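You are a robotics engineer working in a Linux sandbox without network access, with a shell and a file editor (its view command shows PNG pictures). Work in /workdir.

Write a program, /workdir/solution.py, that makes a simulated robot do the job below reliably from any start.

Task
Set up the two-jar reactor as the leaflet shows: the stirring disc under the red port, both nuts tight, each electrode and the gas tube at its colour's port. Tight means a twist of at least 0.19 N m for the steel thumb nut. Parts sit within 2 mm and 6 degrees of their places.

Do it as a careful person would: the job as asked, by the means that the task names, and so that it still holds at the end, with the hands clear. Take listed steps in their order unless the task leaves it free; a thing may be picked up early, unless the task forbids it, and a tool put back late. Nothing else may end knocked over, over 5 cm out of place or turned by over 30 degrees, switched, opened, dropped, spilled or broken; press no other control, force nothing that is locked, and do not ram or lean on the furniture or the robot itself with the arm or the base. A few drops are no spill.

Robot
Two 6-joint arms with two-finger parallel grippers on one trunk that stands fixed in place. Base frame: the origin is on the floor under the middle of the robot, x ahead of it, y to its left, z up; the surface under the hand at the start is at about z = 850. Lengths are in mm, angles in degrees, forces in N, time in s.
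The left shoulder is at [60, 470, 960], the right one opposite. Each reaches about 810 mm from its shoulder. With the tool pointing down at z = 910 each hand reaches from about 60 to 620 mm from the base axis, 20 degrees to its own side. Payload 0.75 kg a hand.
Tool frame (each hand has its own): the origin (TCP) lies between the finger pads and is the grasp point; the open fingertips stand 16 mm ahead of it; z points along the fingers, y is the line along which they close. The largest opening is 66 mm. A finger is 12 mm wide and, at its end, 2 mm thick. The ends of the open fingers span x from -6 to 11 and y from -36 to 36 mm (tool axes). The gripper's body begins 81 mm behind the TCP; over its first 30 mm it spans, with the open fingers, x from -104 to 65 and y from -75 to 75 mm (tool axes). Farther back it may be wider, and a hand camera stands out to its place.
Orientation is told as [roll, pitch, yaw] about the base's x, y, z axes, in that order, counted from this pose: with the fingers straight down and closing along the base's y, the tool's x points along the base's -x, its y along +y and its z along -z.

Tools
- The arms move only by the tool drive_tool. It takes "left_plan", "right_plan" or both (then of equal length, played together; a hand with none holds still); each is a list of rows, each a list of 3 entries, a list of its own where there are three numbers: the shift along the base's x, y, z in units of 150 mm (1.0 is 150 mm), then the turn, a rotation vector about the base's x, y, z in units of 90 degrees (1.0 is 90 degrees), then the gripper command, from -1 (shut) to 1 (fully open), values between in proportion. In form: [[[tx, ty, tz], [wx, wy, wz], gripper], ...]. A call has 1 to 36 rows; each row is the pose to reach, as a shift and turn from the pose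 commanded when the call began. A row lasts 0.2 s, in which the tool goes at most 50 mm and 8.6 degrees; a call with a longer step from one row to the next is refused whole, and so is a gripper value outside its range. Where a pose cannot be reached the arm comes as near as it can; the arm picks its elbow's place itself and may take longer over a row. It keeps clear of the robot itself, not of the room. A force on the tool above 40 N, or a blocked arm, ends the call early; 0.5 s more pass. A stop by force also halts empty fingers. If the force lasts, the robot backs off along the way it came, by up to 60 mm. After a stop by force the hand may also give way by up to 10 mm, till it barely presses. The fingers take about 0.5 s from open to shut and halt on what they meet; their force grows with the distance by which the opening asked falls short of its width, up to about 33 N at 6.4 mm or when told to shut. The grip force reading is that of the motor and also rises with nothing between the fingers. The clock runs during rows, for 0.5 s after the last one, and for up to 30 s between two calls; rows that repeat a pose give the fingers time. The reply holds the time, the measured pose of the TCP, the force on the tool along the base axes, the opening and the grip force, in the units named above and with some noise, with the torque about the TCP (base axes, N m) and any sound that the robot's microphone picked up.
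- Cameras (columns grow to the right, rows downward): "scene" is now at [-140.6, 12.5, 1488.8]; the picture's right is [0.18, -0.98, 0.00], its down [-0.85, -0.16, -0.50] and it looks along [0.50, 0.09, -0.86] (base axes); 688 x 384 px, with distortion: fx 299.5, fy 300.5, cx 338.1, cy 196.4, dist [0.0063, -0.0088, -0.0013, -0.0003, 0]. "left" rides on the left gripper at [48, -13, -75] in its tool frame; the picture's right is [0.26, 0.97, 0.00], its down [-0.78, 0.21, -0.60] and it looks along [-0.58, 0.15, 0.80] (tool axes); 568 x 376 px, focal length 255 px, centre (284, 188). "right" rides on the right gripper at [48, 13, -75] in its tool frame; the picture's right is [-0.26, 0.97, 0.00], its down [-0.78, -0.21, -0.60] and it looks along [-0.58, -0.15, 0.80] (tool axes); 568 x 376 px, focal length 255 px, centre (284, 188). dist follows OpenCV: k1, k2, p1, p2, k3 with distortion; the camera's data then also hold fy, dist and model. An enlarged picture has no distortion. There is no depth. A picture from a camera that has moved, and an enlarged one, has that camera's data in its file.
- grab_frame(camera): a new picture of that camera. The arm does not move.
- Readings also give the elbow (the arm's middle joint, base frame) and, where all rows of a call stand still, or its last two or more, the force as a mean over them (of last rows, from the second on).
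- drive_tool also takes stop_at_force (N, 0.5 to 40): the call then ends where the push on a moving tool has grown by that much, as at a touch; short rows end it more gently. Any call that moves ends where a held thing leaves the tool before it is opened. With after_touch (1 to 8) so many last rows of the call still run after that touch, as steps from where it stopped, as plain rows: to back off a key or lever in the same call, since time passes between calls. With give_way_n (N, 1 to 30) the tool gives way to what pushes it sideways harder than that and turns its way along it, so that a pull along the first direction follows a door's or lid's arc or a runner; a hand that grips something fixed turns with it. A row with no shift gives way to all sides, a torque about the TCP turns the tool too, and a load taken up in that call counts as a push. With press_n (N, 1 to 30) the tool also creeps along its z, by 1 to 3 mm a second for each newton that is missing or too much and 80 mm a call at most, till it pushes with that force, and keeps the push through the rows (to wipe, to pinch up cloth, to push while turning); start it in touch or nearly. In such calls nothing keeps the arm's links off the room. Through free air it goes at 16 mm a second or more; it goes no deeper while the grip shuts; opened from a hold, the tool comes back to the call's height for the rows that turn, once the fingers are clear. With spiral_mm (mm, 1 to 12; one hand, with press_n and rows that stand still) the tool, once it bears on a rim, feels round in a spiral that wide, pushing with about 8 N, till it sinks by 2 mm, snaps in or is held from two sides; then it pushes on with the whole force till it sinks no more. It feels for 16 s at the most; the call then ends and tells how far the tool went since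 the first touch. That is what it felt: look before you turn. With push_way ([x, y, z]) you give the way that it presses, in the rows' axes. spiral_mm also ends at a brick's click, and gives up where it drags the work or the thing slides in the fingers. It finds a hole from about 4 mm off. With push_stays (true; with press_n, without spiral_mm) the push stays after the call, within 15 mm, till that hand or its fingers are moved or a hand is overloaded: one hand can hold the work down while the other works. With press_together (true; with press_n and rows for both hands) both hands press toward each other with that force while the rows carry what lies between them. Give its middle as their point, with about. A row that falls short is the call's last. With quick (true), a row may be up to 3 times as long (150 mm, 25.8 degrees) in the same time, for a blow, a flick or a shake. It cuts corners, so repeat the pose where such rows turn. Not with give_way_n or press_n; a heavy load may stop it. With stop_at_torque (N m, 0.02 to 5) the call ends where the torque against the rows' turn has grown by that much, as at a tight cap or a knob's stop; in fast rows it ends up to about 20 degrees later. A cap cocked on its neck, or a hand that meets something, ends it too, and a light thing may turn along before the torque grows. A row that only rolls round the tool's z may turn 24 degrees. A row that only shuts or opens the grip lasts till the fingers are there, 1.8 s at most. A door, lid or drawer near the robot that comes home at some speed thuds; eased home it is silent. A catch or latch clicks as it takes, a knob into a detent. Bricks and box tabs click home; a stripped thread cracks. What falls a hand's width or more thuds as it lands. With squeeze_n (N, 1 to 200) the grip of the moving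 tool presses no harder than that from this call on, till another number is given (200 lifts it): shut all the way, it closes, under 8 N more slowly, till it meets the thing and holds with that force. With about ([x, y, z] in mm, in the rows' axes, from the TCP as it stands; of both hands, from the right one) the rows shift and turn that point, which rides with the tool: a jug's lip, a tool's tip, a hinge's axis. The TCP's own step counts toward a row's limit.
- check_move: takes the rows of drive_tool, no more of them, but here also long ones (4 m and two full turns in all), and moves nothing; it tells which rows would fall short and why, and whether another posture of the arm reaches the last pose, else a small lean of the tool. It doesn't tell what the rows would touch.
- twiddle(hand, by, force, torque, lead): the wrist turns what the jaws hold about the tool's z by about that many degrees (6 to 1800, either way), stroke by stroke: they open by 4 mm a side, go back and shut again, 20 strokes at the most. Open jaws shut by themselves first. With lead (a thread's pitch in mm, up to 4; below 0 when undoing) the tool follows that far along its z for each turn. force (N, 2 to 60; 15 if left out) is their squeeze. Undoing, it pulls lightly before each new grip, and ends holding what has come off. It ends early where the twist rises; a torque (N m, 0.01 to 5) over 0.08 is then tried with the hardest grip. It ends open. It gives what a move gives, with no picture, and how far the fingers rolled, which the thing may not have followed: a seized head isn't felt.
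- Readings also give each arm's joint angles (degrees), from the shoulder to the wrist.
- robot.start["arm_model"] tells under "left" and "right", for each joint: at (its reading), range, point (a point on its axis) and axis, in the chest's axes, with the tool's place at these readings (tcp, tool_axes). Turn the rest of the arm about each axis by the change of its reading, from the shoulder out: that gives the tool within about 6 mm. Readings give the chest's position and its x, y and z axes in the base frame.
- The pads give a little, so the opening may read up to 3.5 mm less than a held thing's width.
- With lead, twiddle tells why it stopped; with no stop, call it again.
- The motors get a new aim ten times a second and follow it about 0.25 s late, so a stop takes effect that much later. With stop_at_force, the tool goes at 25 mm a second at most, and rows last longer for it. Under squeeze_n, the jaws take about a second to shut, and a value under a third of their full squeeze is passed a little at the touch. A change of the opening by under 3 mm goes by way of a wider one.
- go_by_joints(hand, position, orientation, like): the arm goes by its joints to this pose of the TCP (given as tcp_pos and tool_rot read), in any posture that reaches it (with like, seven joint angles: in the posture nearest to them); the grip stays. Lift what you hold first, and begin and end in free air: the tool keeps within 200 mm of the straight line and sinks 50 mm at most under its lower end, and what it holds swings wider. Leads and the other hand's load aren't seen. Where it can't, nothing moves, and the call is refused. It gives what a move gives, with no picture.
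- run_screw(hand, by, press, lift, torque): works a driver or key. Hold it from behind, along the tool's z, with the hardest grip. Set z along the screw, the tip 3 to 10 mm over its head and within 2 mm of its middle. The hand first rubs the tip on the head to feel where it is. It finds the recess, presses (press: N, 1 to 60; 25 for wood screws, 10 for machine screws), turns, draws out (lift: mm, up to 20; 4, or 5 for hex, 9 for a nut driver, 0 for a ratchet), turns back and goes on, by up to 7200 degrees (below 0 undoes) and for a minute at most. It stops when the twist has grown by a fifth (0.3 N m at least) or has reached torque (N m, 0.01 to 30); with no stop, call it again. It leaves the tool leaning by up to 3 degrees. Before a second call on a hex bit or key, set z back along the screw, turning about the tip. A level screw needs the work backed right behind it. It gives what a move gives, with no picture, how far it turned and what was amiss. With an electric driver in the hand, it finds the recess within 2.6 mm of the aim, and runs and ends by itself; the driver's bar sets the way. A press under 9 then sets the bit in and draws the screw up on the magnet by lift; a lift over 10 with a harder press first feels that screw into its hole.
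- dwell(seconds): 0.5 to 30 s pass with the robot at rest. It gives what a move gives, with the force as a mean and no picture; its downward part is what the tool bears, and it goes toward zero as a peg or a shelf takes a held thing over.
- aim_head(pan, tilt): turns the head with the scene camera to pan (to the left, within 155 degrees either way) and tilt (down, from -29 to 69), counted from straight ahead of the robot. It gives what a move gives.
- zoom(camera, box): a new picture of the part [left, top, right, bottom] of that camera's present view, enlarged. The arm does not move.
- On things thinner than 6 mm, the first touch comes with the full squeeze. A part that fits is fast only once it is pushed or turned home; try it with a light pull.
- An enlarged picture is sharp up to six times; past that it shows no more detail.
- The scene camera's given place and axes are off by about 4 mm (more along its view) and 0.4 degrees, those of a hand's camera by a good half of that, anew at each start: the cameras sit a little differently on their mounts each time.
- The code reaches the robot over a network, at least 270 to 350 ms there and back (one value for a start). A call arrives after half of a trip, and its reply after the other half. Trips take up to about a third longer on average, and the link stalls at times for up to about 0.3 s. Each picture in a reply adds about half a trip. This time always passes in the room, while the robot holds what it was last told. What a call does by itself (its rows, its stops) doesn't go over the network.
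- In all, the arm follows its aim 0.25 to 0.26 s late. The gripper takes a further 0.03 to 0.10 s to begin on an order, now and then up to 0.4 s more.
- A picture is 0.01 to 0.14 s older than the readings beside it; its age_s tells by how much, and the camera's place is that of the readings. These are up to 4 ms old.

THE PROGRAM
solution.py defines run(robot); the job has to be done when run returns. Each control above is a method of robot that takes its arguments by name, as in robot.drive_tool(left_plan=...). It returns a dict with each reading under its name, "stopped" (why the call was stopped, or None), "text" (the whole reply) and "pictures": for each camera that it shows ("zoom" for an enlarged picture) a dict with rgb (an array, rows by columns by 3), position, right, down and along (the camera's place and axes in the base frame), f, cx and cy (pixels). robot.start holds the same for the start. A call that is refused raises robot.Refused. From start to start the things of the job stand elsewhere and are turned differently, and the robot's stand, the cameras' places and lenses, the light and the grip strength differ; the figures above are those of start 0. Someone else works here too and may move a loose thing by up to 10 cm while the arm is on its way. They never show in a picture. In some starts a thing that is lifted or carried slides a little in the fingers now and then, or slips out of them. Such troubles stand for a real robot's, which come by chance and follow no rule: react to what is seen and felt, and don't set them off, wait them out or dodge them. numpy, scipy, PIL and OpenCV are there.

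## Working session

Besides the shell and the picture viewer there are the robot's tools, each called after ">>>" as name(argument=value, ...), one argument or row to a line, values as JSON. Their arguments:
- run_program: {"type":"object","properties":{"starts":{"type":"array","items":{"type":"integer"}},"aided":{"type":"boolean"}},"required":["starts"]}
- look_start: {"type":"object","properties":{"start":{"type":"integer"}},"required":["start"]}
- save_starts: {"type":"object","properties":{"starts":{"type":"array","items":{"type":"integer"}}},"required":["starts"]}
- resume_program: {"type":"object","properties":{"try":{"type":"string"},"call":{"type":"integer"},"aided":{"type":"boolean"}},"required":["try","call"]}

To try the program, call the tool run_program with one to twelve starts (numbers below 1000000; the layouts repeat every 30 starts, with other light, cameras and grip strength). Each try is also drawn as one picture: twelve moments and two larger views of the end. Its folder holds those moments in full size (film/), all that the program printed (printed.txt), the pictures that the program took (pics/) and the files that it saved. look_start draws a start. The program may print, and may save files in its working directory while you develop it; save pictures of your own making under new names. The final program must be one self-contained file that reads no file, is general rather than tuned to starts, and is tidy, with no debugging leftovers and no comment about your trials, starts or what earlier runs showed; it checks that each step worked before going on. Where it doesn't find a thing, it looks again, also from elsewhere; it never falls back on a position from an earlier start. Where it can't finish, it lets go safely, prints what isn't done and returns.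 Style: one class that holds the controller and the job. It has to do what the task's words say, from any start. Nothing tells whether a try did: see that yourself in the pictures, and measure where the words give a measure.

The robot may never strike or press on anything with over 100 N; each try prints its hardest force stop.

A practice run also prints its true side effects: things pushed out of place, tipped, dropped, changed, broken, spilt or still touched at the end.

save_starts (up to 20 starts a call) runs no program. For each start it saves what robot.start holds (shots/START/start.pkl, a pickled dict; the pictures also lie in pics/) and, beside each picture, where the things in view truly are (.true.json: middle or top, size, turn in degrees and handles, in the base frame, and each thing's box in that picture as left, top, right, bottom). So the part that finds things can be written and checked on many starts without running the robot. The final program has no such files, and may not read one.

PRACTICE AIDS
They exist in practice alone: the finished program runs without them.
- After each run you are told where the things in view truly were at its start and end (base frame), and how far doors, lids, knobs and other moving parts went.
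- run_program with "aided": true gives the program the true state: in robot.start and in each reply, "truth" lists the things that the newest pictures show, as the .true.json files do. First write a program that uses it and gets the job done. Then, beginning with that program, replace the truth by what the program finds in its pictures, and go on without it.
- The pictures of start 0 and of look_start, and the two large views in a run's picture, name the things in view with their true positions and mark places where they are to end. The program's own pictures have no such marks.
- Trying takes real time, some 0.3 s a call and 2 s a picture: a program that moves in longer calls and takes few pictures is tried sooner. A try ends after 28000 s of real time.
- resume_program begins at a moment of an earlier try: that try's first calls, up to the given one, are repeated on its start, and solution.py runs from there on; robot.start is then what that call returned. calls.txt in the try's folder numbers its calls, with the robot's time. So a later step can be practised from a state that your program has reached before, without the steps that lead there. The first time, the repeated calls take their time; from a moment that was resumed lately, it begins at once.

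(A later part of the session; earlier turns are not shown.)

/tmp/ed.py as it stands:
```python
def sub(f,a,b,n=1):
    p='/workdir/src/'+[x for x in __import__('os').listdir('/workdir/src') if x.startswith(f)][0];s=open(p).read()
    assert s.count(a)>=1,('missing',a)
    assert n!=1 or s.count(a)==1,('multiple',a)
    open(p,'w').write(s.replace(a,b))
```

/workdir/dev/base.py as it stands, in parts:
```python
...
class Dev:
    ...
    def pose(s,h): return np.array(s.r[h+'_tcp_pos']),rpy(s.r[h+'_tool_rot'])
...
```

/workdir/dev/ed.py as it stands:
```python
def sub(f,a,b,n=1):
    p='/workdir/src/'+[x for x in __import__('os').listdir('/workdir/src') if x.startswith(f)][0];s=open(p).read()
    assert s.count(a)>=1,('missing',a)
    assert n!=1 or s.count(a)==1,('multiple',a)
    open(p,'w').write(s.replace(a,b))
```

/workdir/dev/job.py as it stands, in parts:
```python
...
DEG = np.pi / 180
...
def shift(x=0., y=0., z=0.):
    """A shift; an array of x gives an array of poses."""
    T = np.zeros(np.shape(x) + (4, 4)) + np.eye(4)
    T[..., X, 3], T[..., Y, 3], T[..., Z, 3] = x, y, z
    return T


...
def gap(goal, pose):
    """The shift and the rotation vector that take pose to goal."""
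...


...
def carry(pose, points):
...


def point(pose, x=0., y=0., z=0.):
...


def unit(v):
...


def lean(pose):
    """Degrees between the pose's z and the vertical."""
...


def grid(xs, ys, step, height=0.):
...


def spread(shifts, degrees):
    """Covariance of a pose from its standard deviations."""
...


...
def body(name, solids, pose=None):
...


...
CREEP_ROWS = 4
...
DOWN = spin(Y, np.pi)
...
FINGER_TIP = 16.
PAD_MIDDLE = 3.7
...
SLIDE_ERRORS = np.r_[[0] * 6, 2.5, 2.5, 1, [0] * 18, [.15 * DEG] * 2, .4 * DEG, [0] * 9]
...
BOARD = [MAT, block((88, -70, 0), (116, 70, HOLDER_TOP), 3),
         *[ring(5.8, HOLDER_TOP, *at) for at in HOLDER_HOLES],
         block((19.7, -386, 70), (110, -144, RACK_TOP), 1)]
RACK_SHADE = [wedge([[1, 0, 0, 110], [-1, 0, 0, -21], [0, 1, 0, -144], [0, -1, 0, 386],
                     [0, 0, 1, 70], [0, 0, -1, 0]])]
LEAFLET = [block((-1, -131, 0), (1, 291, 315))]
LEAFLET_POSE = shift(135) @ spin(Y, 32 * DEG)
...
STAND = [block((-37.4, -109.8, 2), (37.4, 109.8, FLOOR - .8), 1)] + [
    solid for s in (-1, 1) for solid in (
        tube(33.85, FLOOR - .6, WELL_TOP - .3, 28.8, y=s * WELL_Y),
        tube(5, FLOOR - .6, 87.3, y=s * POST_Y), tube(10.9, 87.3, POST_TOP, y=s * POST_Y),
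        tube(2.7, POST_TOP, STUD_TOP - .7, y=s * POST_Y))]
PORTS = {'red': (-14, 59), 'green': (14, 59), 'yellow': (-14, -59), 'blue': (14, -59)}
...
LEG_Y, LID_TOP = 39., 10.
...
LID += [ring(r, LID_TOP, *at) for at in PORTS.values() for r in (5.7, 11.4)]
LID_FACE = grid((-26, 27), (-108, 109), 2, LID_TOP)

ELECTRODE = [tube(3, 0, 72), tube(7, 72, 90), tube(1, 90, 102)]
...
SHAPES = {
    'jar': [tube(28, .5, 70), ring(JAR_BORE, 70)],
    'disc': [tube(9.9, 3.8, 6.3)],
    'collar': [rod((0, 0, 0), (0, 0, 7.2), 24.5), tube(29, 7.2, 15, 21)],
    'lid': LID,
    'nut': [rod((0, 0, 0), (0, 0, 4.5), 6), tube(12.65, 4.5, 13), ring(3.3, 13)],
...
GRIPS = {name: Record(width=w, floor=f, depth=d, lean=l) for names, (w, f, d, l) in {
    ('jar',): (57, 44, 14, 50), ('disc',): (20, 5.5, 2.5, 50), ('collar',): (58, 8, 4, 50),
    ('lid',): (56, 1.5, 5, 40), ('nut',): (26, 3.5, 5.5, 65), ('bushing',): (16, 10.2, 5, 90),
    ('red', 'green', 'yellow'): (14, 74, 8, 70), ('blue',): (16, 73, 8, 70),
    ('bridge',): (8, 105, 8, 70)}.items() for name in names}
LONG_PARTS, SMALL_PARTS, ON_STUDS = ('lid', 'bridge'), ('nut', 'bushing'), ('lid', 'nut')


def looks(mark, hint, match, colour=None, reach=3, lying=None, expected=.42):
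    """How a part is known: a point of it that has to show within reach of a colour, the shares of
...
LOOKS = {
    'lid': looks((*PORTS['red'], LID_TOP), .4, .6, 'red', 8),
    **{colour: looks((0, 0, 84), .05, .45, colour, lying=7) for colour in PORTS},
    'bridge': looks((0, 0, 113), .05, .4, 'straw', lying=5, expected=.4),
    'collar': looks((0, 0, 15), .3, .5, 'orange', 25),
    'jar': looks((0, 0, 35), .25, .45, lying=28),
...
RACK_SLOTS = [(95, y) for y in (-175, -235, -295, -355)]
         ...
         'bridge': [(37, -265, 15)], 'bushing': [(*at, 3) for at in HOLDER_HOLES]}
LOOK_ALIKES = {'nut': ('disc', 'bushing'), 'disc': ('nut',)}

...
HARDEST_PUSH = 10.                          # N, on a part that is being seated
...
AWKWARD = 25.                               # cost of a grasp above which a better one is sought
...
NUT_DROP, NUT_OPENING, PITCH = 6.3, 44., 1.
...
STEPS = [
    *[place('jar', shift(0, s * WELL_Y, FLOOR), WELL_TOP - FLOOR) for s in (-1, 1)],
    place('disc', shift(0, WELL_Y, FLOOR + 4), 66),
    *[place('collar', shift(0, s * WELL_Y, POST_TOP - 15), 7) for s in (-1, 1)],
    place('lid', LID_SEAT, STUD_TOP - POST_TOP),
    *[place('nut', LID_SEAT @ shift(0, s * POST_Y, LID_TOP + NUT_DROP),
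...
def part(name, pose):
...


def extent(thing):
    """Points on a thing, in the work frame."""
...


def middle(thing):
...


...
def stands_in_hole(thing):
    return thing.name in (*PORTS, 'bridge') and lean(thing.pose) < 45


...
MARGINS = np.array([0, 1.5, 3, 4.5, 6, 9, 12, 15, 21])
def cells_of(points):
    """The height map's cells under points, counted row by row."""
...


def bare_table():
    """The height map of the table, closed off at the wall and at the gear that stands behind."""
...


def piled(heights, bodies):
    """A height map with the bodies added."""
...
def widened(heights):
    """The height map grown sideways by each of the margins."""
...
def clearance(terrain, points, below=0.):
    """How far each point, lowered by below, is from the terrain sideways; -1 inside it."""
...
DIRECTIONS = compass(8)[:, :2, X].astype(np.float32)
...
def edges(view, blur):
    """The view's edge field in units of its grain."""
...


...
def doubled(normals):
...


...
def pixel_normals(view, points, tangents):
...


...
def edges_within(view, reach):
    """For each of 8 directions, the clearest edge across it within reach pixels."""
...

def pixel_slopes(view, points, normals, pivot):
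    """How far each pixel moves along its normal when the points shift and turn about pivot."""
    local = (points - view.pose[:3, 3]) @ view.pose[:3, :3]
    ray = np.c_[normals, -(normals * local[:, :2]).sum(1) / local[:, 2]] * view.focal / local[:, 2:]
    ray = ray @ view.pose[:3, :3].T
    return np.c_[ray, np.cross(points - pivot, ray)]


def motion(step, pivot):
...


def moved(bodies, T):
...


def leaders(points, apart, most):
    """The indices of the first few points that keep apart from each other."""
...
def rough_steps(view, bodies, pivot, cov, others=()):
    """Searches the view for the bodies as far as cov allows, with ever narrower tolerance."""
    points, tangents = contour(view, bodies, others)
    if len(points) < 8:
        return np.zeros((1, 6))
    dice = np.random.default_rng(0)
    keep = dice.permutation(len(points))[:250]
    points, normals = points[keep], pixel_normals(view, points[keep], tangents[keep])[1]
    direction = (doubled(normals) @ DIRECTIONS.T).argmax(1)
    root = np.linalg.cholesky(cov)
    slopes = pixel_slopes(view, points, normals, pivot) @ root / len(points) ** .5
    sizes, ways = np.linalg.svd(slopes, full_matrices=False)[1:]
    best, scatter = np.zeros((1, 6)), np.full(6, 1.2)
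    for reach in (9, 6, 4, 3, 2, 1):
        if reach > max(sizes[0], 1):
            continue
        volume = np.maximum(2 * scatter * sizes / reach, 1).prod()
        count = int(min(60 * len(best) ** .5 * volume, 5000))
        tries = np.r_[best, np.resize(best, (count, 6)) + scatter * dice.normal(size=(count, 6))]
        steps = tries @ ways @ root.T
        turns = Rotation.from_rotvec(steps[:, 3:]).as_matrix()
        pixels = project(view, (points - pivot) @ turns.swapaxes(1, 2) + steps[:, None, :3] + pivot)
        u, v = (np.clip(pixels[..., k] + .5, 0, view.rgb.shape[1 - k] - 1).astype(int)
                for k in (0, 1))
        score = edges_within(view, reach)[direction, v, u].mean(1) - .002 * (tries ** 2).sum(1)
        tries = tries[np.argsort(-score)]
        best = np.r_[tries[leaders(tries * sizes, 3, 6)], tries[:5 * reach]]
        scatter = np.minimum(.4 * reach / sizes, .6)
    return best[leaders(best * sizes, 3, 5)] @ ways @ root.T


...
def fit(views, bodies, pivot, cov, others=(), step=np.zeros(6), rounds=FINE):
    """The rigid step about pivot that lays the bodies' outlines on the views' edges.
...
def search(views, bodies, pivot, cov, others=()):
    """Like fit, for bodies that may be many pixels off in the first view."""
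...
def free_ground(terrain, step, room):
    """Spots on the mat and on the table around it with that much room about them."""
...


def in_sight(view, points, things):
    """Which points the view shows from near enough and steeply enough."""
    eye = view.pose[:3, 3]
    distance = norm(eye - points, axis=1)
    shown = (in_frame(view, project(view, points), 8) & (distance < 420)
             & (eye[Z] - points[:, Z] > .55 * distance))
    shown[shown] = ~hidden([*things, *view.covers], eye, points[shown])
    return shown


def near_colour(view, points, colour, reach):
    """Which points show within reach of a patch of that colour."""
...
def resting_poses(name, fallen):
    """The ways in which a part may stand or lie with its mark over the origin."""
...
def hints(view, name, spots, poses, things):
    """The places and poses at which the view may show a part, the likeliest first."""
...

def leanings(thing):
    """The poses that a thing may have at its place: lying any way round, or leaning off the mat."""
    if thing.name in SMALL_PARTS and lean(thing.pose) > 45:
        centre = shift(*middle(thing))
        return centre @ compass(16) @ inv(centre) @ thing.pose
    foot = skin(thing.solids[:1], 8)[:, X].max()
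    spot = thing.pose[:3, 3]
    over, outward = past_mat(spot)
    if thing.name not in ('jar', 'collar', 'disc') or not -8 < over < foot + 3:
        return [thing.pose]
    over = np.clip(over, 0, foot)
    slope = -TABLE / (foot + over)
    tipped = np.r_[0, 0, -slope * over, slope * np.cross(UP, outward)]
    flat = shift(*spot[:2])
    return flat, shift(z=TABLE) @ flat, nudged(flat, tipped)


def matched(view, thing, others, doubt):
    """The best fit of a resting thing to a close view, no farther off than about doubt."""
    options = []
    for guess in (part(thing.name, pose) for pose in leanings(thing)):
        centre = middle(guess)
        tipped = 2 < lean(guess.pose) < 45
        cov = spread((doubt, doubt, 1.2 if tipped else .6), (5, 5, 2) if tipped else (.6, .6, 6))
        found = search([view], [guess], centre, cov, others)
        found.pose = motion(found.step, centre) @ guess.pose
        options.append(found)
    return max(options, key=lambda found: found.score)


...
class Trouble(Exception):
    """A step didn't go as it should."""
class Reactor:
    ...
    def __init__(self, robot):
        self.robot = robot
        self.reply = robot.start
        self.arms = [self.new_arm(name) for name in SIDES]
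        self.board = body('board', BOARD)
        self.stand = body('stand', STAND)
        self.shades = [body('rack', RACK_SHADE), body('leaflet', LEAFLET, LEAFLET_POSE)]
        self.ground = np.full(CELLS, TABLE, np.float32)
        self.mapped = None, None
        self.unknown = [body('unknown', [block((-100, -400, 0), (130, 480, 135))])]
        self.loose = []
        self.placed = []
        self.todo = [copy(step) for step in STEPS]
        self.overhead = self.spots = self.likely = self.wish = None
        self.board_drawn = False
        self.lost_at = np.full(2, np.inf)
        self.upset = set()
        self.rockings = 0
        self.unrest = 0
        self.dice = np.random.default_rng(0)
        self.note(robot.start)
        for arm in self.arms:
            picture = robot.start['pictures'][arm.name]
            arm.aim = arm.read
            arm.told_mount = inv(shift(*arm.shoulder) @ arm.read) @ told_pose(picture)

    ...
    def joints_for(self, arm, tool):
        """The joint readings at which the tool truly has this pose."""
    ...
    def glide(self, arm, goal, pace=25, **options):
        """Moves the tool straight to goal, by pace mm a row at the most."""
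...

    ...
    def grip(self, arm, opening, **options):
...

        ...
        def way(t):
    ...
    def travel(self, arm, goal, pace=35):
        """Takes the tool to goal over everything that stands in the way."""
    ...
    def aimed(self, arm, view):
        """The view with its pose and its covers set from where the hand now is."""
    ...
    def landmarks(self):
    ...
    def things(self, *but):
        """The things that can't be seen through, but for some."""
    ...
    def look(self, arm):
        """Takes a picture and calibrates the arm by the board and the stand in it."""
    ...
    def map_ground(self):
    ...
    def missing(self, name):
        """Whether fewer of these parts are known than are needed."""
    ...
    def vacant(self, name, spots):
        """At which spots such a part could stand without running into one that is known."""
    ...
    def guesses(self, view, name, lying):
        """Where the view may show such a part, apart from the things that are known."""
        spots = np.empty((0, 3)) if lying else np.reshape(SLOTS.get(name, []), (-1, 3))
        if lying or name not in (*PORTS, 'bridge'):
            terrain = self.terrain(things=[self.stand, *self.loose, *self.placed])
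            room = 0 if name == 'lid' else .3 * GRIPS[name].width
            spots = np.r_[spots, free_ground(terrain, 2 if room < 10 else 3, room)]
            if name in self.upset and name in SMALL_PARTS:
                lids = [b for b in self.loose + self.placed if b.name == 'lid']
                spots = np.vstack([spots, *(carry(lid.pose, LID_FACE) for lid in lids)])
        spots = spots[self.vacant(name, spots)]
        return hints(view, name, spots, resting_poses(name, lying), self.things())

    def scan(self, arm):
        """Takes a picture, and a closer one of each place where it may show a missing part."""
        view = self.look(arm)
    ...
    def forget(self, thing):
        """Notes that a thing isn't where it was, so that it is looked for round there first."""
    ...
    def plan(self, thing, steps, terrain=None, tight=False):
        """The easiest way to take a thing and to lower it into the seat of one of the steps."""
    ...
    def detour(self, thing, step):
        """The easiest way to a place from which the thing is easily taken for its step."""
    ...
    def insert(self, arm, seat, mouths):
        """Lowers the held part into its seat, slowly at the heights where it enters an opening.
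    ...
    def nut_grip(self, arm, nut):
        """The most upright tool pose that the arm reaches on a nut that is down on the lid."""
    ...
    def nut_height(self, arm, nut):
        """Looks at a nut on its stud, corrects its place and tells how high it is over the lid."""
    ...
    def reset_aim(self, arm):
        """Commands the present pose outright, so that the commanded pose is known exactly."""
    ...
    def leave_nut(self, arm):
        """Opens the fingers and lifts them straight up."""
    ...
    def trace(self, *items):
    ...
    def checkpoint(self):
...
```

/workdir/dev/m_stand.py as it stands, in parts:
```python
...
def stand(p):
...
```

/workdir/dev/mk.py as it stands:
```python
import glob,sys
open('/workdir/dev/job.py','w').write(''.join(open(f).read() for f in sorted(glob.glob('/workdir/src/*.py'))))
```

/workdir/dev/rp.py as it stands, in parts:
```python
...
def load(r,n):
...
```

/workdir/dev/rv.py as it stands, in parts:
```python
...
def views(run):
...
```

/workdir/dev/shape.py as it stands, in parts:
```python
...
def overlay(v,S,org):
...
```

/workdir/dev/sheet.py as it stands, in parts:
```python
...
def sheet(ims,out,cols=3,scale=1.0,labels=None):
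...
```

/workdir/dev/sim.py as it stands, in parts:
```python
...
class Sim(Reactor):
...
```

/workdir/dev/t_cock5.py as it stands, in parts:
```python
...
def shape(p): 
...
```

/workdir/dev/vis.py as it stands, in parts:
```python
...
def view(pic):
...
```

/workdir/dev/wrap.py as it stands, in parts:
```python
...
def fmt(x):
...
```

```bash
cd /workdir/dev; cat > /tmp/e.py <<'E'
import sys;sys.path.insert(0,'/workdir/dev')
from ed import sub
sub('d','''        """Glides to goal again and again, till the tool comes to rest near enough to it."""
        for count in range(9):
''','''        """Glides to goal again and again, till the tool rests near it or bears on something."""
        hardest = max(arm.force[Z], 0) + 2 * HARDEST_PUSH
        for count in range(9):
''')
sub('d','''            if self.glide(arm, goal, 12, rest=CREEP_ROWS, eager=eager):
''','''            if self.glide(arm, goal, 12, rest=CREEP_ROWS, eager=eager) or arm.force[Z] > hardest:
''')
sub('d','''            arm.cov = gained @ arm.cov @ gained.T + gain @ found.cov @ gain.T
        return self.aimed(arm, view)
''','''            arm.cov = gained @ arm.cov @ gained.T + gain @ found.cov @ gain.T
        elif arm.calibrated and not arm.held and self.follow_stand(view):
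            return self.look(arm)
        return self.aimed(arm, view)

    def slide_stand(self, slide):
        for thing in [self.stand, *self.placed]:
            thing.pose = slide @ thing.pose

    def follow_stand(self, view):
        """Whether the view shows that the stand has slid on the board; if so, notes where to."""
        board, *marks = self.landmarks()
        centre, others = point(self.stand.pose), self.things(*marks)
        cov = spread((20, 20, .5), (.2, .2, 8))
        still = fit([view], marks, centre, cov / 400, others)
        found = search([view], marks, centre, cov, others)
        ground = fit([view], [board], centre, spread(1.5, .4), self.things(board))
        self.trace('stand', view, moved(marks, motion(found.step, centre)), still, found, ground)
        slid = found.count > 200 and found.score > max(2 * still.score, .45) and ground.score > .4
        if slid:
            self.slide_stand(motion(found.step * [1, 1, 0, 0, 0, 1], centre))
        return slid
''')
sub('d','''                arm.cov = arm.cov + np.diag(SLIDE_ERRORS ** 2)
            self.map_ground()
''','''                arm.cov = arm.cov + np.diag(SLIDE_ERRORS ** 2)
            self.map_ground()
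        view.pose = self.overhead
        self.follow_stand(view)
''')
sub('e','''            for thing in [self.stand, *self.placed]:
                thing.pose = slide @ thing.pose
''','''            self.slide_stand(slide)
''')
sub('d','''        """A free tool pose, turned much like like, that points at target from that far."""''',
'''        """A free tool pose, turned much like like, that points at target from that far.

        The fingertips should be over everything near them, so that nothing stands between them.
        """''')
sub('d','''            cost += unlike / 4 + (lean(turns @ DOWN) / 15) ** 2 + farther / 8
''','''            cost += unlike / 4 + (lean(turns @ DOWN) / 15) ** 2 + farther / 8
            cost += 40 * (clearance(terrain, carry(tools, BETWEEN_TIPS), 15).min(1) < 12)
''')
sub('a','''FINGER_EDGE = 8.6
''','''FINGER_EDGE = 8.6
BETWEEN_TIPS = np.linspace((PAD_MIDDLE, -33, FINGER_TIP), (PAD_MIDDLE, 33, FINGER_TIP), 9)
''')
sub('b',"looks((0, 0, 12), .25, .62, 'black'","looks((0, 0, 12), .25, .7, 'black'")
sub('b',"looks((0, 0, 113), .05, .4, 'straw'","looks((0, 0, 113), .05, .55, 'straw'")
sub('e','''        if way.cost == np.inf:
            raise Trouble('there is no way''','''        if way.cost == np.inf:
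            for thing in things:
                self.forget(thing)
            raise Trouble('there is no way''')
sub('e','''    def run_down(self, arm, nut):
        """Turns a nut down its stud with a light grip, stroke by stroke, till it resists.

        The hand bears down a little, so that it can't lift the nut off before the thread takes.
        """
        height = self.nut_height(arm, nut)
        tool = self.nut_grip(arm, nut)
        rest = self.joints_for(arm, tool)[5]
        swing = min(1.6 * np.arcsin(6 / max(lean(tool @ DOWN), 6)), 140 * DEG)
        arm.opening = NUT_OPENING
        self.travel(arm, shift(z=height + 16) @ tool)
        self.reset_aim(arm)
        self.trace('screw', arm.name, lean(tool @ DOWN), height)
        self.checkpoint()
        for _ in range(int((height + 4) / PITCH * np.pi / swing) + 2):
            self.grip(arm, NUT_OPENING)
''','''    def over_nut(self, arm, nut):
        """Looks at a nut and brings the open fingers over it; gives its height and the grip."""
        height = self.nut_height(arm, nut)
        tool = self.nut_grip(arm, nut)
        arm.opening = NUT_OPENING
        self.travel(arm, shift(z=height + 16) @ tool)
        self.reset_aim(arm)
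        self.trace('screw', arm.name, lean(tool @ DOWN), height)
        return height, tool

    def run_down(self, arm, nut):
        """Turns a nut down its stud with a light grip, stroke by stroke, till it resists.

        The hand bears down a little, so that it can't lift the nut off before the thread takes.
        A stroke that ends off the stud's axis has dragged the stand, so the nut is looked at anew.
        """
        height, tool = self.over_nut(arm, nut)
        swing = min(1.6 * np.arcsin(6 / max(lean(tool @ DOWN), 6)), 140 * DEG)
        for _ in range(int((height + 4) / PITCH * np.pi / swing) + 2):
            rest = self.joints_for(arm, tool)[5]
            self.grip(arm, NUT_OPENING)
''')
sub('e','''            if stopped:
                break
        self.leave_nut(arm)
''','''            if stopped:
                break
            if norm(gap(self.tool(arm), tool)[:2]) > 4:
                self.leave_nut(arm)
                height, tool = self.over_nut(arm, nut)
        self.leave_nut(arm)
''')
E
python3 /tmp/e.py; python3 mk.py; cd ..; grep -H " turned " runs/041*/log.txt | awk -F'[][]' '{split($2,a," "); if (a[1]*a[1]+a[2]*a[2]>12) print}' | cut -c1-170; grep -H " screw " runs/041*/log.txt | cut -c1-100; grep -h see_bridge runs/04*/log.txt | awk '{print $5,$14}' | sort -n | uniq -c | tr '\n' ';'; grep -hE "see_(red|green|yellow|blue)" runs/04*/log.txt | awk '{print $5,$14}' | sort -n | uniq -c | tr '\n' ';'
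```

```text
runs/041_start67/log.txt:444 766s turned 279.71 0 [4.5 0.9 -1.9] -0.02 [-0.1 1.7 0.7] w 36 (left hand): the held thing left th
runs/041_start67/log.txt:580 993s turned 279.45 1.34 [-6.3 2.2 2.0] -0.00 [-2.0 2.3 0.1] 
runs/041_start67/log.txt:588 1013s turned 279.70 0.57 [-3.6 0.9 1.9] 0.05 [1.1 -4.9 -1.0] 
runs/041_start67/log.txt:596 1034s turned 279.67 0 [-4.0 0.9 1.5] 0.04 [0.2 -2.3 1.4] 
runs/041_start67/log.txt:603 1052s turned 279.84 0 [-4.2 0.8 -1.0] 0.03 [0.9 -3.2 -0.2] 
runs/041_start67/log.txt:612 1070s turned 57.13 0 [-8.4 -1.5 -0.7] -0.06 [-0.8 1.4 -0.4] eft hand): the torque grew by the amount
runs/041_start76/log.txt:591 987s turned 279.58 3.84 [-7.2 -0.9 3.9] 0.04 [-5.9 5.6 -6.9] 
runs/041_start76/log.txt:601 1008s turned 279.67 3.06 [-5.8 -1.2 3.7] 0.03 [-2.4 2.0 -4.7] 
runs/041_start76/log.txt:699 1191s turned 155.02 0.35 [-5.0 -2.5 2.4] 0.06 [-0.3 -2.7 -3.6] 
runs/041_start76/log.txt:708 1211s turned 154.30 0 [-12.9 -5.7 0.2] 0.19 [-2.8 -4.2 5.2] 
runs/041_start51/log.txt:370 604s screw left 0.00 4.37
runs/041_start51/log.txt:502 855s screw right 0.00 6.30
runs/041_start52/log.txt:462 784s screw left 0.00 6.30
runs/041_start52/log.txt:611 1053s screw right 0.00 4.95
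runs/041_start54/log.txt:342 603s screw left 0.00 5.12
runs/041_start54/log.txt:485 890s screw right 0.00 6.30
runs/041_start55/log.txt:366 624s screw left 0.00 6.26
runs/041_start55/log.txt:503 881s screw right 0.00 6.30
runs/041_start60/log.txt:363 596s screw left 0.00 6.15
runs/041_start60/log.txt:502 854s screw right 0.00 6.30
runs/041_start63/log.txt:410 659s screw left 0.00 5.79
runs/041_start63/log.txt:575 947s screw right 0.00 6.30
runs/041_start65/log.txt:338 553s screw left 0.00 6.30
runs/041_start65/log.txt:498 834s screw right 0.00 6.18
runs/041_start67/log.txt:375 614s screw left 0.00 5.74
runs/041_start67/log.txt:534 899s screw left 0.00 5.22
runs/041_start70/log.txt:453 784s screw left 0.00 6.02
runs/041_start70/log.txt:608 1066s screw right 1.00 5.62
runs/041_start73/log.txt:356 633s screw left 0.00 6.30
runs/041_start73/log.txt:508 922s screw right 0.00 6.30
runs/041_start76/log.txt:380 628s screw left 0.00 5.34
runs/041_start76/log.txt:557 920s screw left 4.00 6.17
runs/041_start76/log.txt:618 1042s screw left 8.00 3.79
      1 0.45 True;      1 0.60 True;      1 0.61 True;      3 0.63 True;      1 0.65 True;      2 0.66 True;      1 0.67 True;      3 0.68 True;      2 0.69 True;      3 0.70 True;      1 0.71 True;      3 0.72 True;      1 0.73 True;      2 0.74 True;      2 0.75 True;      1 0.76 True;      2 0.77 True;      1 0.78 True;      3 0.79 True;      1 0.80 True;      4 0.81 True;      1 0.55 True;      1 0.58 True;      1 0.60 True;      2 0.61 True;      1 0.62 True;      4 0.63 True;      3 0.64 True;      4 0.65 True;      5 0.66 True;      4 0.67 True;      6 0.68 True;      5 0.69 True;      6 0.70 True;     10 0.71 True;      3 0.72 True;      5 0.73 True;     10 0.74 True;      3 0.75 True;      6 0.76 True;     10 0.77 True;      5 0.78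 True;     13 0.79 True;      9 0.80 True;      8 0.81 True;      2 0.82 True;      4 0.83 True;      4 0.84 True;      4 0.86 True;      6 0.87 True;      3 0.88 True;      5 0.89 True;      2 0.90 True;      1 0.92 True;
```

```bash
cd /workdir/dev; cat > /tmp/e.py <<'E'
import sys;sys.path.insert(0,'/workdir/dev')
from ed import sub
sub('b','''LID_FACE = grid((-26, 27), (-108, 109), 2, LID_TOP)
''','')
sub('b','''('nut', 'bushing'), ('lid', 'nut')
''','''('nut', 'bushing'), ('lid', 'nut')
SLENDER_PARTS = (*PORTS, 'bridge')
''')
sub('b','''LOOK_ALIKES =''','''TINTED_POINTS = {'bridge': [(0, s * LEG_Y, z) for z in (12, 45, 95) for s in (-1, 1)],
                 **{colour: [(0, 0, 75)] for colour in PORTS}}
LOOK_ALIKES =''')
sub('b',"thing.name in (*PORTS, 'bridge') and","thing.name in SLENDER_PARTS and")
sub('c','''def in_sight(view''','''def ledges(terrain, step, room):
    """Spots on top of things with that much room about them."""
    spots = grid((-110, 130), (-400, 400), step)
    spots[:, Z] = terrain[0][cells_of(spots)]
    return spots[(spots[:, Z] > 5) & (clearance(terrain, spots, -1) >= min(room, MARGINS[-1]))]


def in_sight(view''')
sub('c','''def leanings(thing):''','''def flank_shares(view, solids, poses):
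    """For each pose, how well the flanks of the round solids lie on edges."""
    marks = [(spot, s.b - s.a, side * s.radius) for s in solids for side in (-1, 1)
             for spot in np.linspace(s.a, s.b, int(norm(s.b - s.a) / 7) + 2)[1:-1]]
    points, axes, radii = map(np.array, zip(*marks))
    points, axes = carry(poses, points), unit(axes) @ poses[:, :3, :3].swapaxes(1, 2)
    points += radii[:, None] * unit(np.cross(axes, points - view.pose[:3, 3]))
    pixels, normals = pixel_normals(view, points, axes)
    return edge_shares(view, pixels, normals, 2)


def tumbled(view, name, terrain, around, things):
    """Poses in which the view may show a slender part that has fallen against other things.

    Poses that show its colour and just touch the terrain are ranked by the edges at its flanks.
    """
    look, solids = LOOKS[name], SHAPES[name]
    cells = 4. * np.indices((100, 100, 80)).reshape(3, -1).T + [*around - 200, -110]
    air = cells[:, Z] - terrain[0][cells_of(cells)]
    tinted = (air > -2) & (cells[:, Z] < 140) & in_sight(view, cells, [])
    tinted[tinted] = near_colour(view, cells[tinted], look.colour, 1.5)
    places = np.flatnonzero(tinted)
    places = places[in_sight(view, cells[places], things)]
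    turns = shift(np.zeros(9000 if name == 'bridge' else 1200))
    turns[:, :3, :3] = Rotation.random(len(turns), random_state=0).as_matrix()
    turns = turns @ shift(*-look.mark)
    at, turn = (a.ravel() for a in np.meshgrid(places[::len(places) // 2500 + 1],
                                               np.arange(len(turns))))

    def cells_at(spot):
        offsets = (point(turns, *spot) / 4).round().astype(int) @ [8000, 80, 1]
        return (at + offsets[turn]) % len(cells)

    for spot in TINTED_POINTS[name]:
        keep = tinted[cells_at(spot)]
        at, turn = at[keep], turn[keep]
    gaps = np.min([air[cells_at(spot)] - s.radius
                   for s in solids for spot in np.linspace(s.a, s.b, 3)], axis=0)
    keep = np.flatnonzero(abs(gaps + 1) < 3.5)
    keep = keep[::len(keep) // 60000 + 1]
    poses = shift(*cells[at[keep]].T) @ turns[turn[keep]]
    poses = poses[np.argsort(-flank_shares(view, solids, poses))[:600]]
    ends = np.c_[point(poses), point(poses, *look.mark)]
    found = [matched(view, part(name, pose), things, 3) for pose in poses[leaders(ends, 16, 10)]]
    found.sort(key=lambda one: -one.score)
    return [part(name, one.pose) for one in found[:3] if one.score > .3]


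def leanings(thing):''')
sub('c','''        tipped = 2 < lean(guess.pose) < 45
        cov = spread((doubt, doubt, 1.2 if tipped else .6), (5, 5, 2) if tipped else (.6, .6, 6))
''','''        tipped = 2 < lean(guess.pose) < (180 if thing.name in SLENDER_PARTS else 45)
        cov = spread((doubt, doubt, 1.2 if tipped else .6), (5, 5, 4) if tipped else (.6, .6, 6))
''')
sub('c','''def pixel_slopes(''','''def edge_shares(view, pixels, normals, reach):
    """For each row of pixels, the share with an edge across its normal within reach."""
    direction = (doubled(normals) @ DIRECTIONS.T).argmax(-1)
    u, v = (np.clip(pixels[..., k] + .5, 0, view.rgb.shape[1 - k] - 1).astype(int) for k in (0, 1))
    return edges_within(view, reach)[direction, v, u].mean(-1)


def pixel_slopes(''')
sub('c','''    direction = (doubled(normals) @ DIRECTIONS.T).argmax(1)
    root''','''    root''')
sub('c','''        u, v = (np.clip(pixels[..., k] + .5, 0, view.rgb.shape[1 - k] - 1).astype(int)
                for k in (0, 1))
        score = edges_within(view, reach)[direction, v, u].mean(1) - .002''','''        score = edge_shares(view, pixels, normals, reach) - .002''')
sub('d','''        if lying or name not in (*PORTS, 'bridge'):
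            terrain = self.terrain(things=[self.stand, *self.loose, *self.placed])
            room = 0 if name == 'lid' else .3 * GRIPS[name].width
            spots = np.r_[spots, free_ground(terrain, 2 if room < 10 else 3, room)]
            if name in self.upset and name in SMALL_PARTS:
                lids = [b for b in self.loose + self.placed if b.name == 'lid']
                spots = np.vstack([spots, *(carry(lid.pose, LID_FACE) for lid in lids)])
        spots = spots[self.vacant(name, spots)]
        return hints(view, name, spots, resting_poses(name, lying), self.things())
''','''        terrain = self.terrain(things=[self.stand, *self.loose, *self.placed])
        if lying or name not in SLENDER_PARTS:
            room = 0 if name == 'lid' else .3 * GRIPS[name].width
            spots = np.r_[spots, free_ground(terrain, 2 if room < 10 else 3, room)]
            if name in self.upset:
                spots = np.r_[spots, ledges(terrain, 2, max(room, 4))]
        spots = spots[self.vacant(name, spots)]
        yield from hints(view, name, spots, resting_poses(name, lying), self.things())
        if lying and name in SLENDER_PARTS and self.missing(name):
            yield from tumbled(view, name, terrain, self.lost_at, self.things())
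''')
sub('d','''        self.lost_at = np.full(2, np.inf)
''','''        self.lost_at = np.mean(RACK_SLOTS, axis=0)
''')
sub('b',"looks((0, 0, 84), .05, .45, colour","looks((0, 0, 84), .05, .5, colour")
E
python3 /tmp/e.py; python3 mk.py
cat > t_tumble.py <<'E'
from rv import *
from sheet import sheet
board,stand=body('board',BOARD),body('stand',STAND);shades=[body('rack',RACK_SHADE),body('leaflet',LEAFLET,LEAFLET_POSE)]
placed=[part(s.name,s.seat) for s in STEPS[:-1]]
V=views('041_start55');v=V[920];S=v.bodies[1][1];stand.pose=S;placed=moved(placed,S)
terrain=widened(piled(bare_table(),[board,shades[1],stand,*placed]));things=[board,stand,*shades,*[b for b in placed if b.name!='jar']]
t=time.process_time();G=tumbled(v,'bridge',terrain,np.array([-50.,-60]),things);print(time.process_time()-t)
ims=[]
for g in G:
    f=matched(V[921],g,things,3);print(fmt(g.pose),fmt(middle(g)),fmt(matched(v,g,things,3)),fmt(f),fmt(f.pose));ims+=[overlay(v,[g],things),overlay(V[921],[part('bridge',f.pose)],things)]
sheet(ims,'/workdir/pics/m.png',2,1.3,list('abcdef'))
pickle.dump(G[0].pose,open('/tmp/g.pkl','wb'))
E
python3 t_tumble.py
```

```text
2.3075343080000006
[-55.4 -70.7 8.9 -5.6 -10.5 -178.5] [-45.1 -75.3 65.1] sc 0.64 n 317 [0.4 0.6 -0.0 -0.6 -0.1 -0.1] sc 0.65 n 190 [-0.8 -2.8 -0.8 -5.1 3.3 -1.2] [-59.4 -78.3 8.5 -0.3 -13.7 179.2]
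[-44.7 -58.1 18.9 -22.5 1.2 179.0] [-46.3 -77.2 69.7] sc 0.52 n 299 [1.0 2.6 0.3 -3.5 1.5 1.6] sc 0.37 n 175 [4.1 -1.1 0.0 -2.8 5.7 3.1] [-46.6 -61.8 18.2 -19.8 -4.6 -178.0]
[-51.3 -75.0 29.3 -9.5 -7.6 178.0] [-44.6 -83.5 85.0] sc 0.47 n 313 [-2.3 0.7 -0.1 2.4 -2.9 2.8] sc 0.45 n 191 [-1.9 -0.1 -0.0 -1.3 -3.6 4.9] [-50.3 -76.8 28.7 -8.2 -4.0 -177.2]
```

View /workdir/pics/m.png

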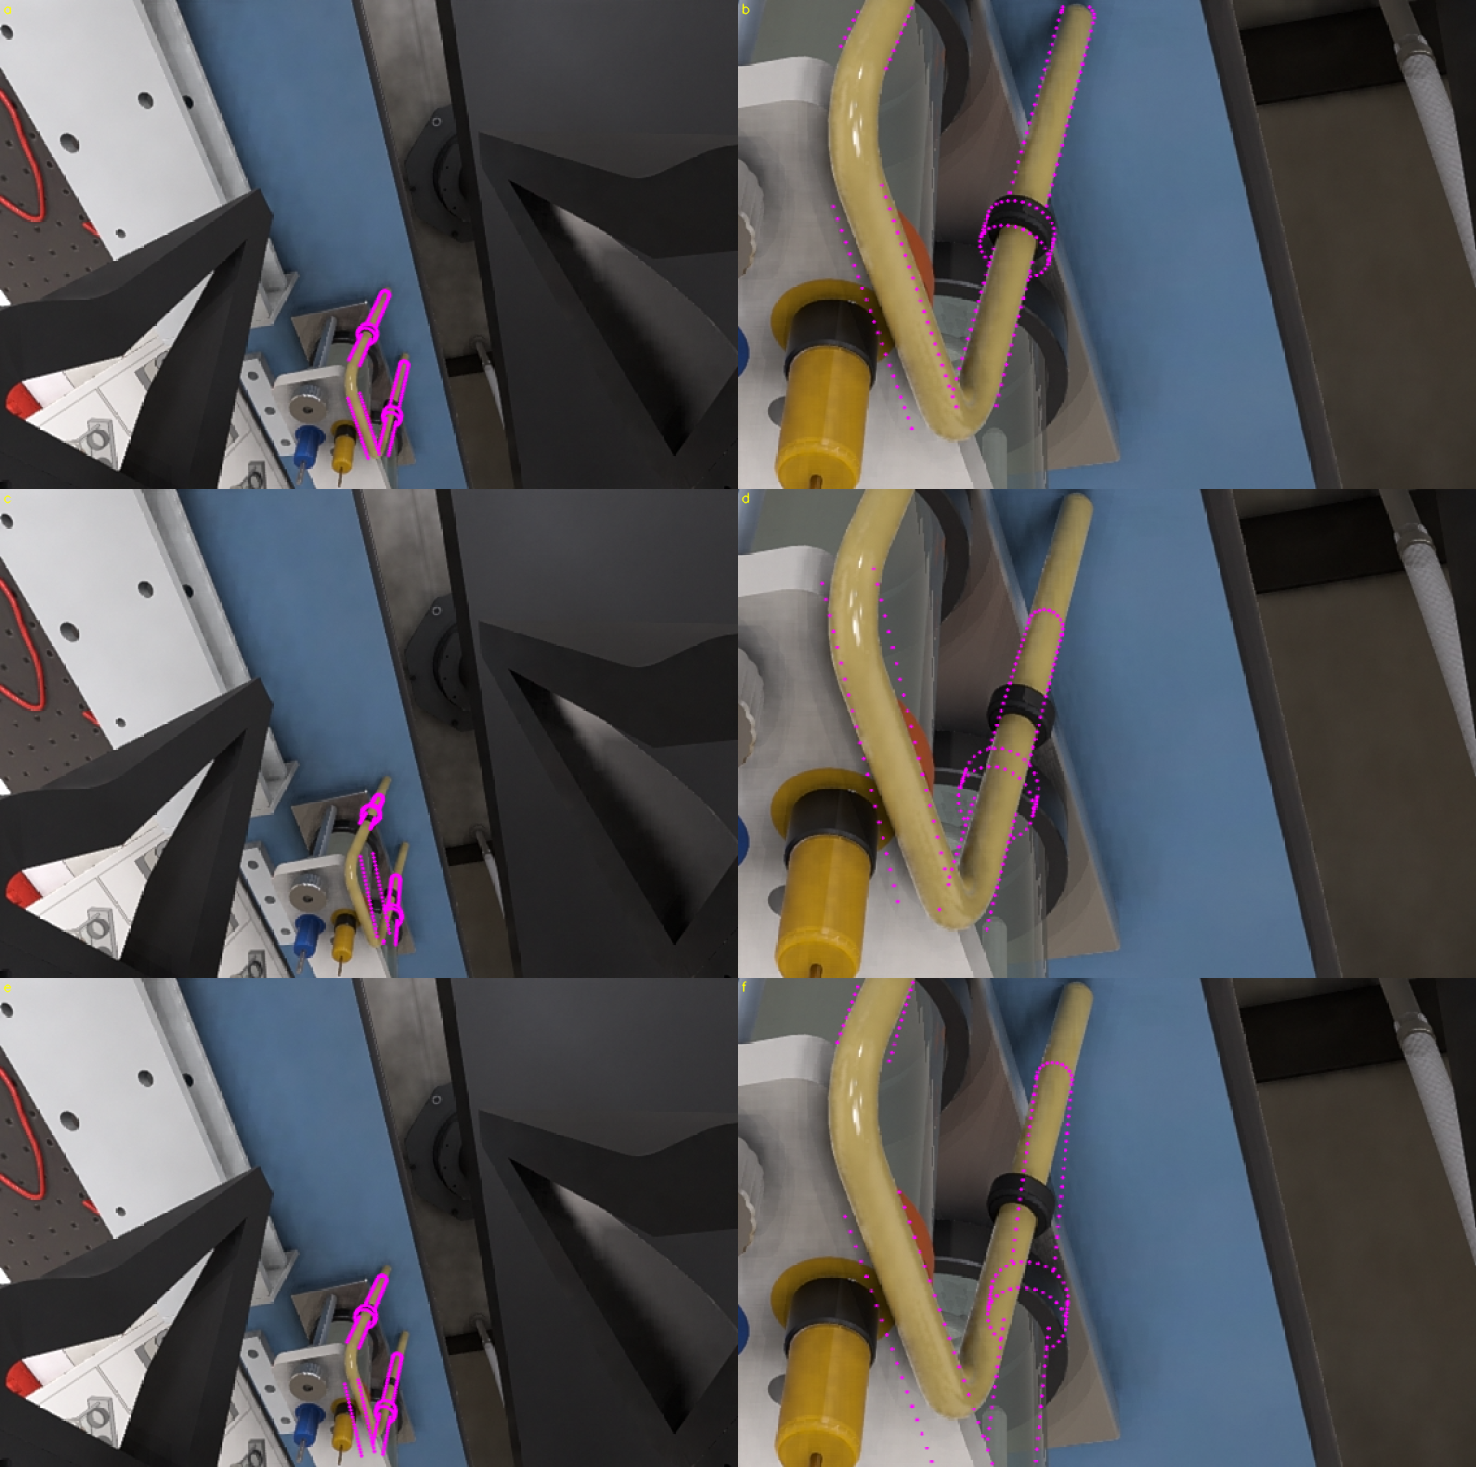

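```bash
cd /workdir/dev; cat > /tmp/e.py <<'E'
import sys;sys.path.insert(0,'/workdir/dev')
from ed import sub
sub('c','''        centre = middle(guess)
        tipped = 2 < lean(guess.pose) < (180 if thing.name in SLENDER_PARTS else 45)
        cov = spread((doubt, doubt, 1.2 if tipped else .6), (5, 5, 4) if tipped else (.6, .6, 6))
''','''        centre, tilt = middle(guess), lean(guess.pose)
        if thing.name in SLENDER_PARTS and tilt > 4:
            cov = spread((doubt, doubt, 1 if 80 < tilt < 100 else doubt), 5)
        elif 2 < tilt < 45:
            cov = spread((doubt, doubt, 1.2), (5, 5, 2))
        else:
            cov = spread((doubt, doubt, .6), (.6, .6, 6))
''')
sub('c','abs(gaps + 1) < 3.5','abs(gaps + 2) < 3.5')
E
python3 /tmp/e.py; python3 mk.py; python3 t_tumble.py
cat > t_fallen.py <<'E'
"""Plans for fallen slender parts."""
from sim import *
rng=np.random.default_rng(1)
for i in map(int,sys.argv[1:]):
    s=Sim(i);s.plans=[];print('==',i,s.org)
    for name in ('bridge','red','blue'):
        k=[t.name for t in STEPS].index(name);s.todo=[copy(t) for t in STEPS[k:]];s.placed=[part(t.name,t.seat) for t in STEPS[:k]];out=[]
        base=[b for b in [part(*x) for x in pickle.load(open('db.pkl','rb'))[i][1]] if b.name in [t.name for t in STEPS[k+1:]]]
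        for j in range(9):
            s.loose=list(base);T=s.terrain()
            while 1:
                P=resting_poses(name,True);pose=shift(rng.uniform(-90,100),rng.uniform(-200,150))@P[rng.integers(len(P))]
                if j==0 and name=='bridge': pose=pickle.load(open('/tmp/g.pkl','rb'));break
                if clearance(T,extent(part(name,pose)),-3).min()>=0 and middle(part(name,pose))[0]>-85: break
            th=part(name,pose);s.loose.append(th);w=s.plan(th,s.todo[:1]);d=s.detour(th,s.todo[0]) if w.cost>AWKWARD else w;tt=s.plan(th,s.todo[:1],None,True) if min(w.cost,d.cost)==np.inf and name=='bridge' else w
            out.append('(%d,%d,h%d):%.0f/%.0f/%.0f'%(*point(pose,*LOOKS[name].mark)[:2],np.arctan2(pose[1,2],pose[0,2])/DEG,w.cost,d.cost,tt.cost))
        print(name,*out,flush=True)
E
(python3 t_fallen.py 1 5 > o1.txt &  python3 t_fallen.py 25 16 > o2.txt; wait); cat o1.txt o2.txt
```

```text
2.438145141
[-55.1 -71.2 8.7 -6.2 -10.6 179.3] [-45.0 -76.8 64.7] sc 0.63 n 318 [-0.0 1.7 0.5 -1.0 -0.3 2.0] sc 0.70 n 187 [-0.9 -1.3 -3.0 -3.4 2.2 1.9] [-58.2 -76.2 5.9 -2.8 -12.8 -179.5]
[-44.6 -57.9 18.9 -22.3 1.1 179.2] [-46.1 -76.9 69.8] sc 0.59 n 299 [1.3 2.6 1.9 -2.7 0.9 1.6] sc 0.38 n 176 [3.7 -2.8 -2.0 -3.6 5.7 4.2] [-47.3 -64.1 16.0 -18.9 -4.6 -176.7]
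[-52.2 -75.8 28.5 -8.7 -8.9 177.9] [-44.3 -83.6 84.3] sc 0.45 n 314 [-1.5 0.5 -0.8 1.6 -2.5 1.0] sc 0.35 n 186 [-4.1 -3.4 -5.1 -0.7 1.0 -0.3] [-57.2 -79.9 23.5 -7.9 -9.9 177.4]
== 1 [435.0  60.0 856.0]
bridge (-34,-83,h-31):inf/inf/14 (-37,-197,h-59):inf/inf/inf (-20,-161,h11):inf/inf/inf (-59,133,h-72):inf/inf/inf (64,123,h-64):inf/inf/inf (89,136,h-64):inf/inf/inf (-86,-98,h91):inf/inf/34 (-9,-191,h32):inf/inf/inf (-56,-175,h75):inf/inf/inf
red (4,-127,h-168):inf/inf/inf (79,-104,h-64):inf/inf/inf (-59,-78,h75):inf/inf/inf (85,127,h-51):inf/inf/inf (60,149,h80):16/16/16 (-68,-47,h88):inf/inf/inf (68,126,h-48):inf/inf/inf (73,-48,h72):inf/inf/inf (60,-88,h48):inf/inf/inf
blue (-16,-141,h80):inf/inf/inf (-54,89,h-112):inf/inf/inf (83,140,h68):inf/inf/inf (62,24,h84):inf/inf/inf (62,-59,h72):inf/inf/inf (-60,140,h72):inf/inf/inf (-14,-126,h-16):inf/inf/inf (-69,131,h-84):inf/inf/inf (94,93,h-59):inf/inf/inf
== 5 [385.0  10.0 856.0]
bridge (-34,-83,h-31):inf/inf/12 (2,-181,h-19):inf/inf/inf (-6,-183,h4):inf/inf/inf (67,126,h-68):inf/inf/inf (-29,144,h-68):inf/inf/inf (-35,134,h-127):inf/inf/inf (-81,132,h-87):inf/inf/inf (13,138,h-132):inf/inf/inf (60,134,h-59):inf/inf/inf
red (-36,143,h-36):inf/inf/inf (24,-126,h48):inf/inf/inf (-51,-152,h16):inf/inf/inf (0,147,h-160):inf/inf/inf (-79,118,h-108):inf/inf/inf (-61,-163,h84):inf/inf/inf (25,141,h-56):inf/inf/inf (-7,-137,h4):inf/inf/inf (-72,-151,h72):inf/inf/inf
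blue (85,115,h-36):inf/inf/inf (-86,131,h-168):54/56/54 (-76,-18,h-112):inf/inf/inf (-9,-193,h-48):inf/inf/inf (77,39,h84):inf/inf/inf (-1,134,h-87):inf/inf/inf (-61,-164,h151):inf/18/inf (-22,-124,h4):inf/inf/inf (-26,-199,h-96):inf/inf/inf
== 25 [335.0  10.0 856.0]
bridge (-34,-83,h-31):inf/inf/9 (-37,-197,h-59):inf/inf/inf (-20,-161,h11):inf/inf/inf (-59,133,h-72):inf/inf/inf (64,123,h-64):inf/inf/inf (89,136,h-64):inf/inf/inf (-86,-98,h91):inf/inf/32 (-9,-191,h32):inf/inf/inf (-56,-175,h75):inf/inf/inf
red (4,-127,h-168):inf/inf/inf (79,-104,h-64):inf/inf/inf (-59,-78,h75):inf/inf/inf (85,127,h-51):inf/inf/inf (60,149,h80):16/16/16 (-68,-47,h88):inf/inf/inf (68,126,h-48):inf/inf/inf (73,-48,h72):inf/inf/inf (60,-88,h48):inf/inf/inf
blue (-16,-141,h80):inf/inf/inf (-54,89,h-112):inf/inf/inf (83,140,h68):74/74/74 (62,24,h84):inf/inf/inf (62,-59,h72):inf/inf/inf (-60,140,h72):39/40/39 (-14,-126,h-16):inf/inf/inf (-69,131,h-84):inf/inf/inf (94,93,h-59):inf/inf/inf
== 16 [385.0 110.0 856.0]
bridge (-34,-83,h-31):31/inf/31 (2,-181,h-19):inf/inf/inf (-6,-183,h4):inf/inf/inf (67,126,h-68):inf/inf/inf (-29,144,h-68):inf/inf/inf (-35,134,h-127):inf/inf/inf (-81,132,h-87):inf/inf/inf (13,138,h-132):inf/inf/inf (60,134,h-59):inf/inf/inf
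red (-36,143,h-36):inf/inf/inf (24,-126,h48):inf/inf/inf (-51,-152,h16):inf/inf/inf (0,147,h-160):inf/inf/inf (-79,118,h-108):inf/inf/inf (-61,-163,h84):inf/inf/inf (25,141,h-56):inf/inf/inf (-7,-137,h4):inf/inf/inf (-72,-151,h72):inf/inf/inf
blue (85,115,h-36):inf/inf/inf (-86,131,h-168):31/32/31 (-76,-18,h-112):inf/inf/inf (-9,-193,h-48):inf/inf/inf (77,39,h84):inf/inf/inf (-1,134,h-87):inf/inf/inf (-61,-164,h151):31/23/31 (-22,-124,h4):inf/inf/inf (-26,-199,h-96):inf/inf/inf
```

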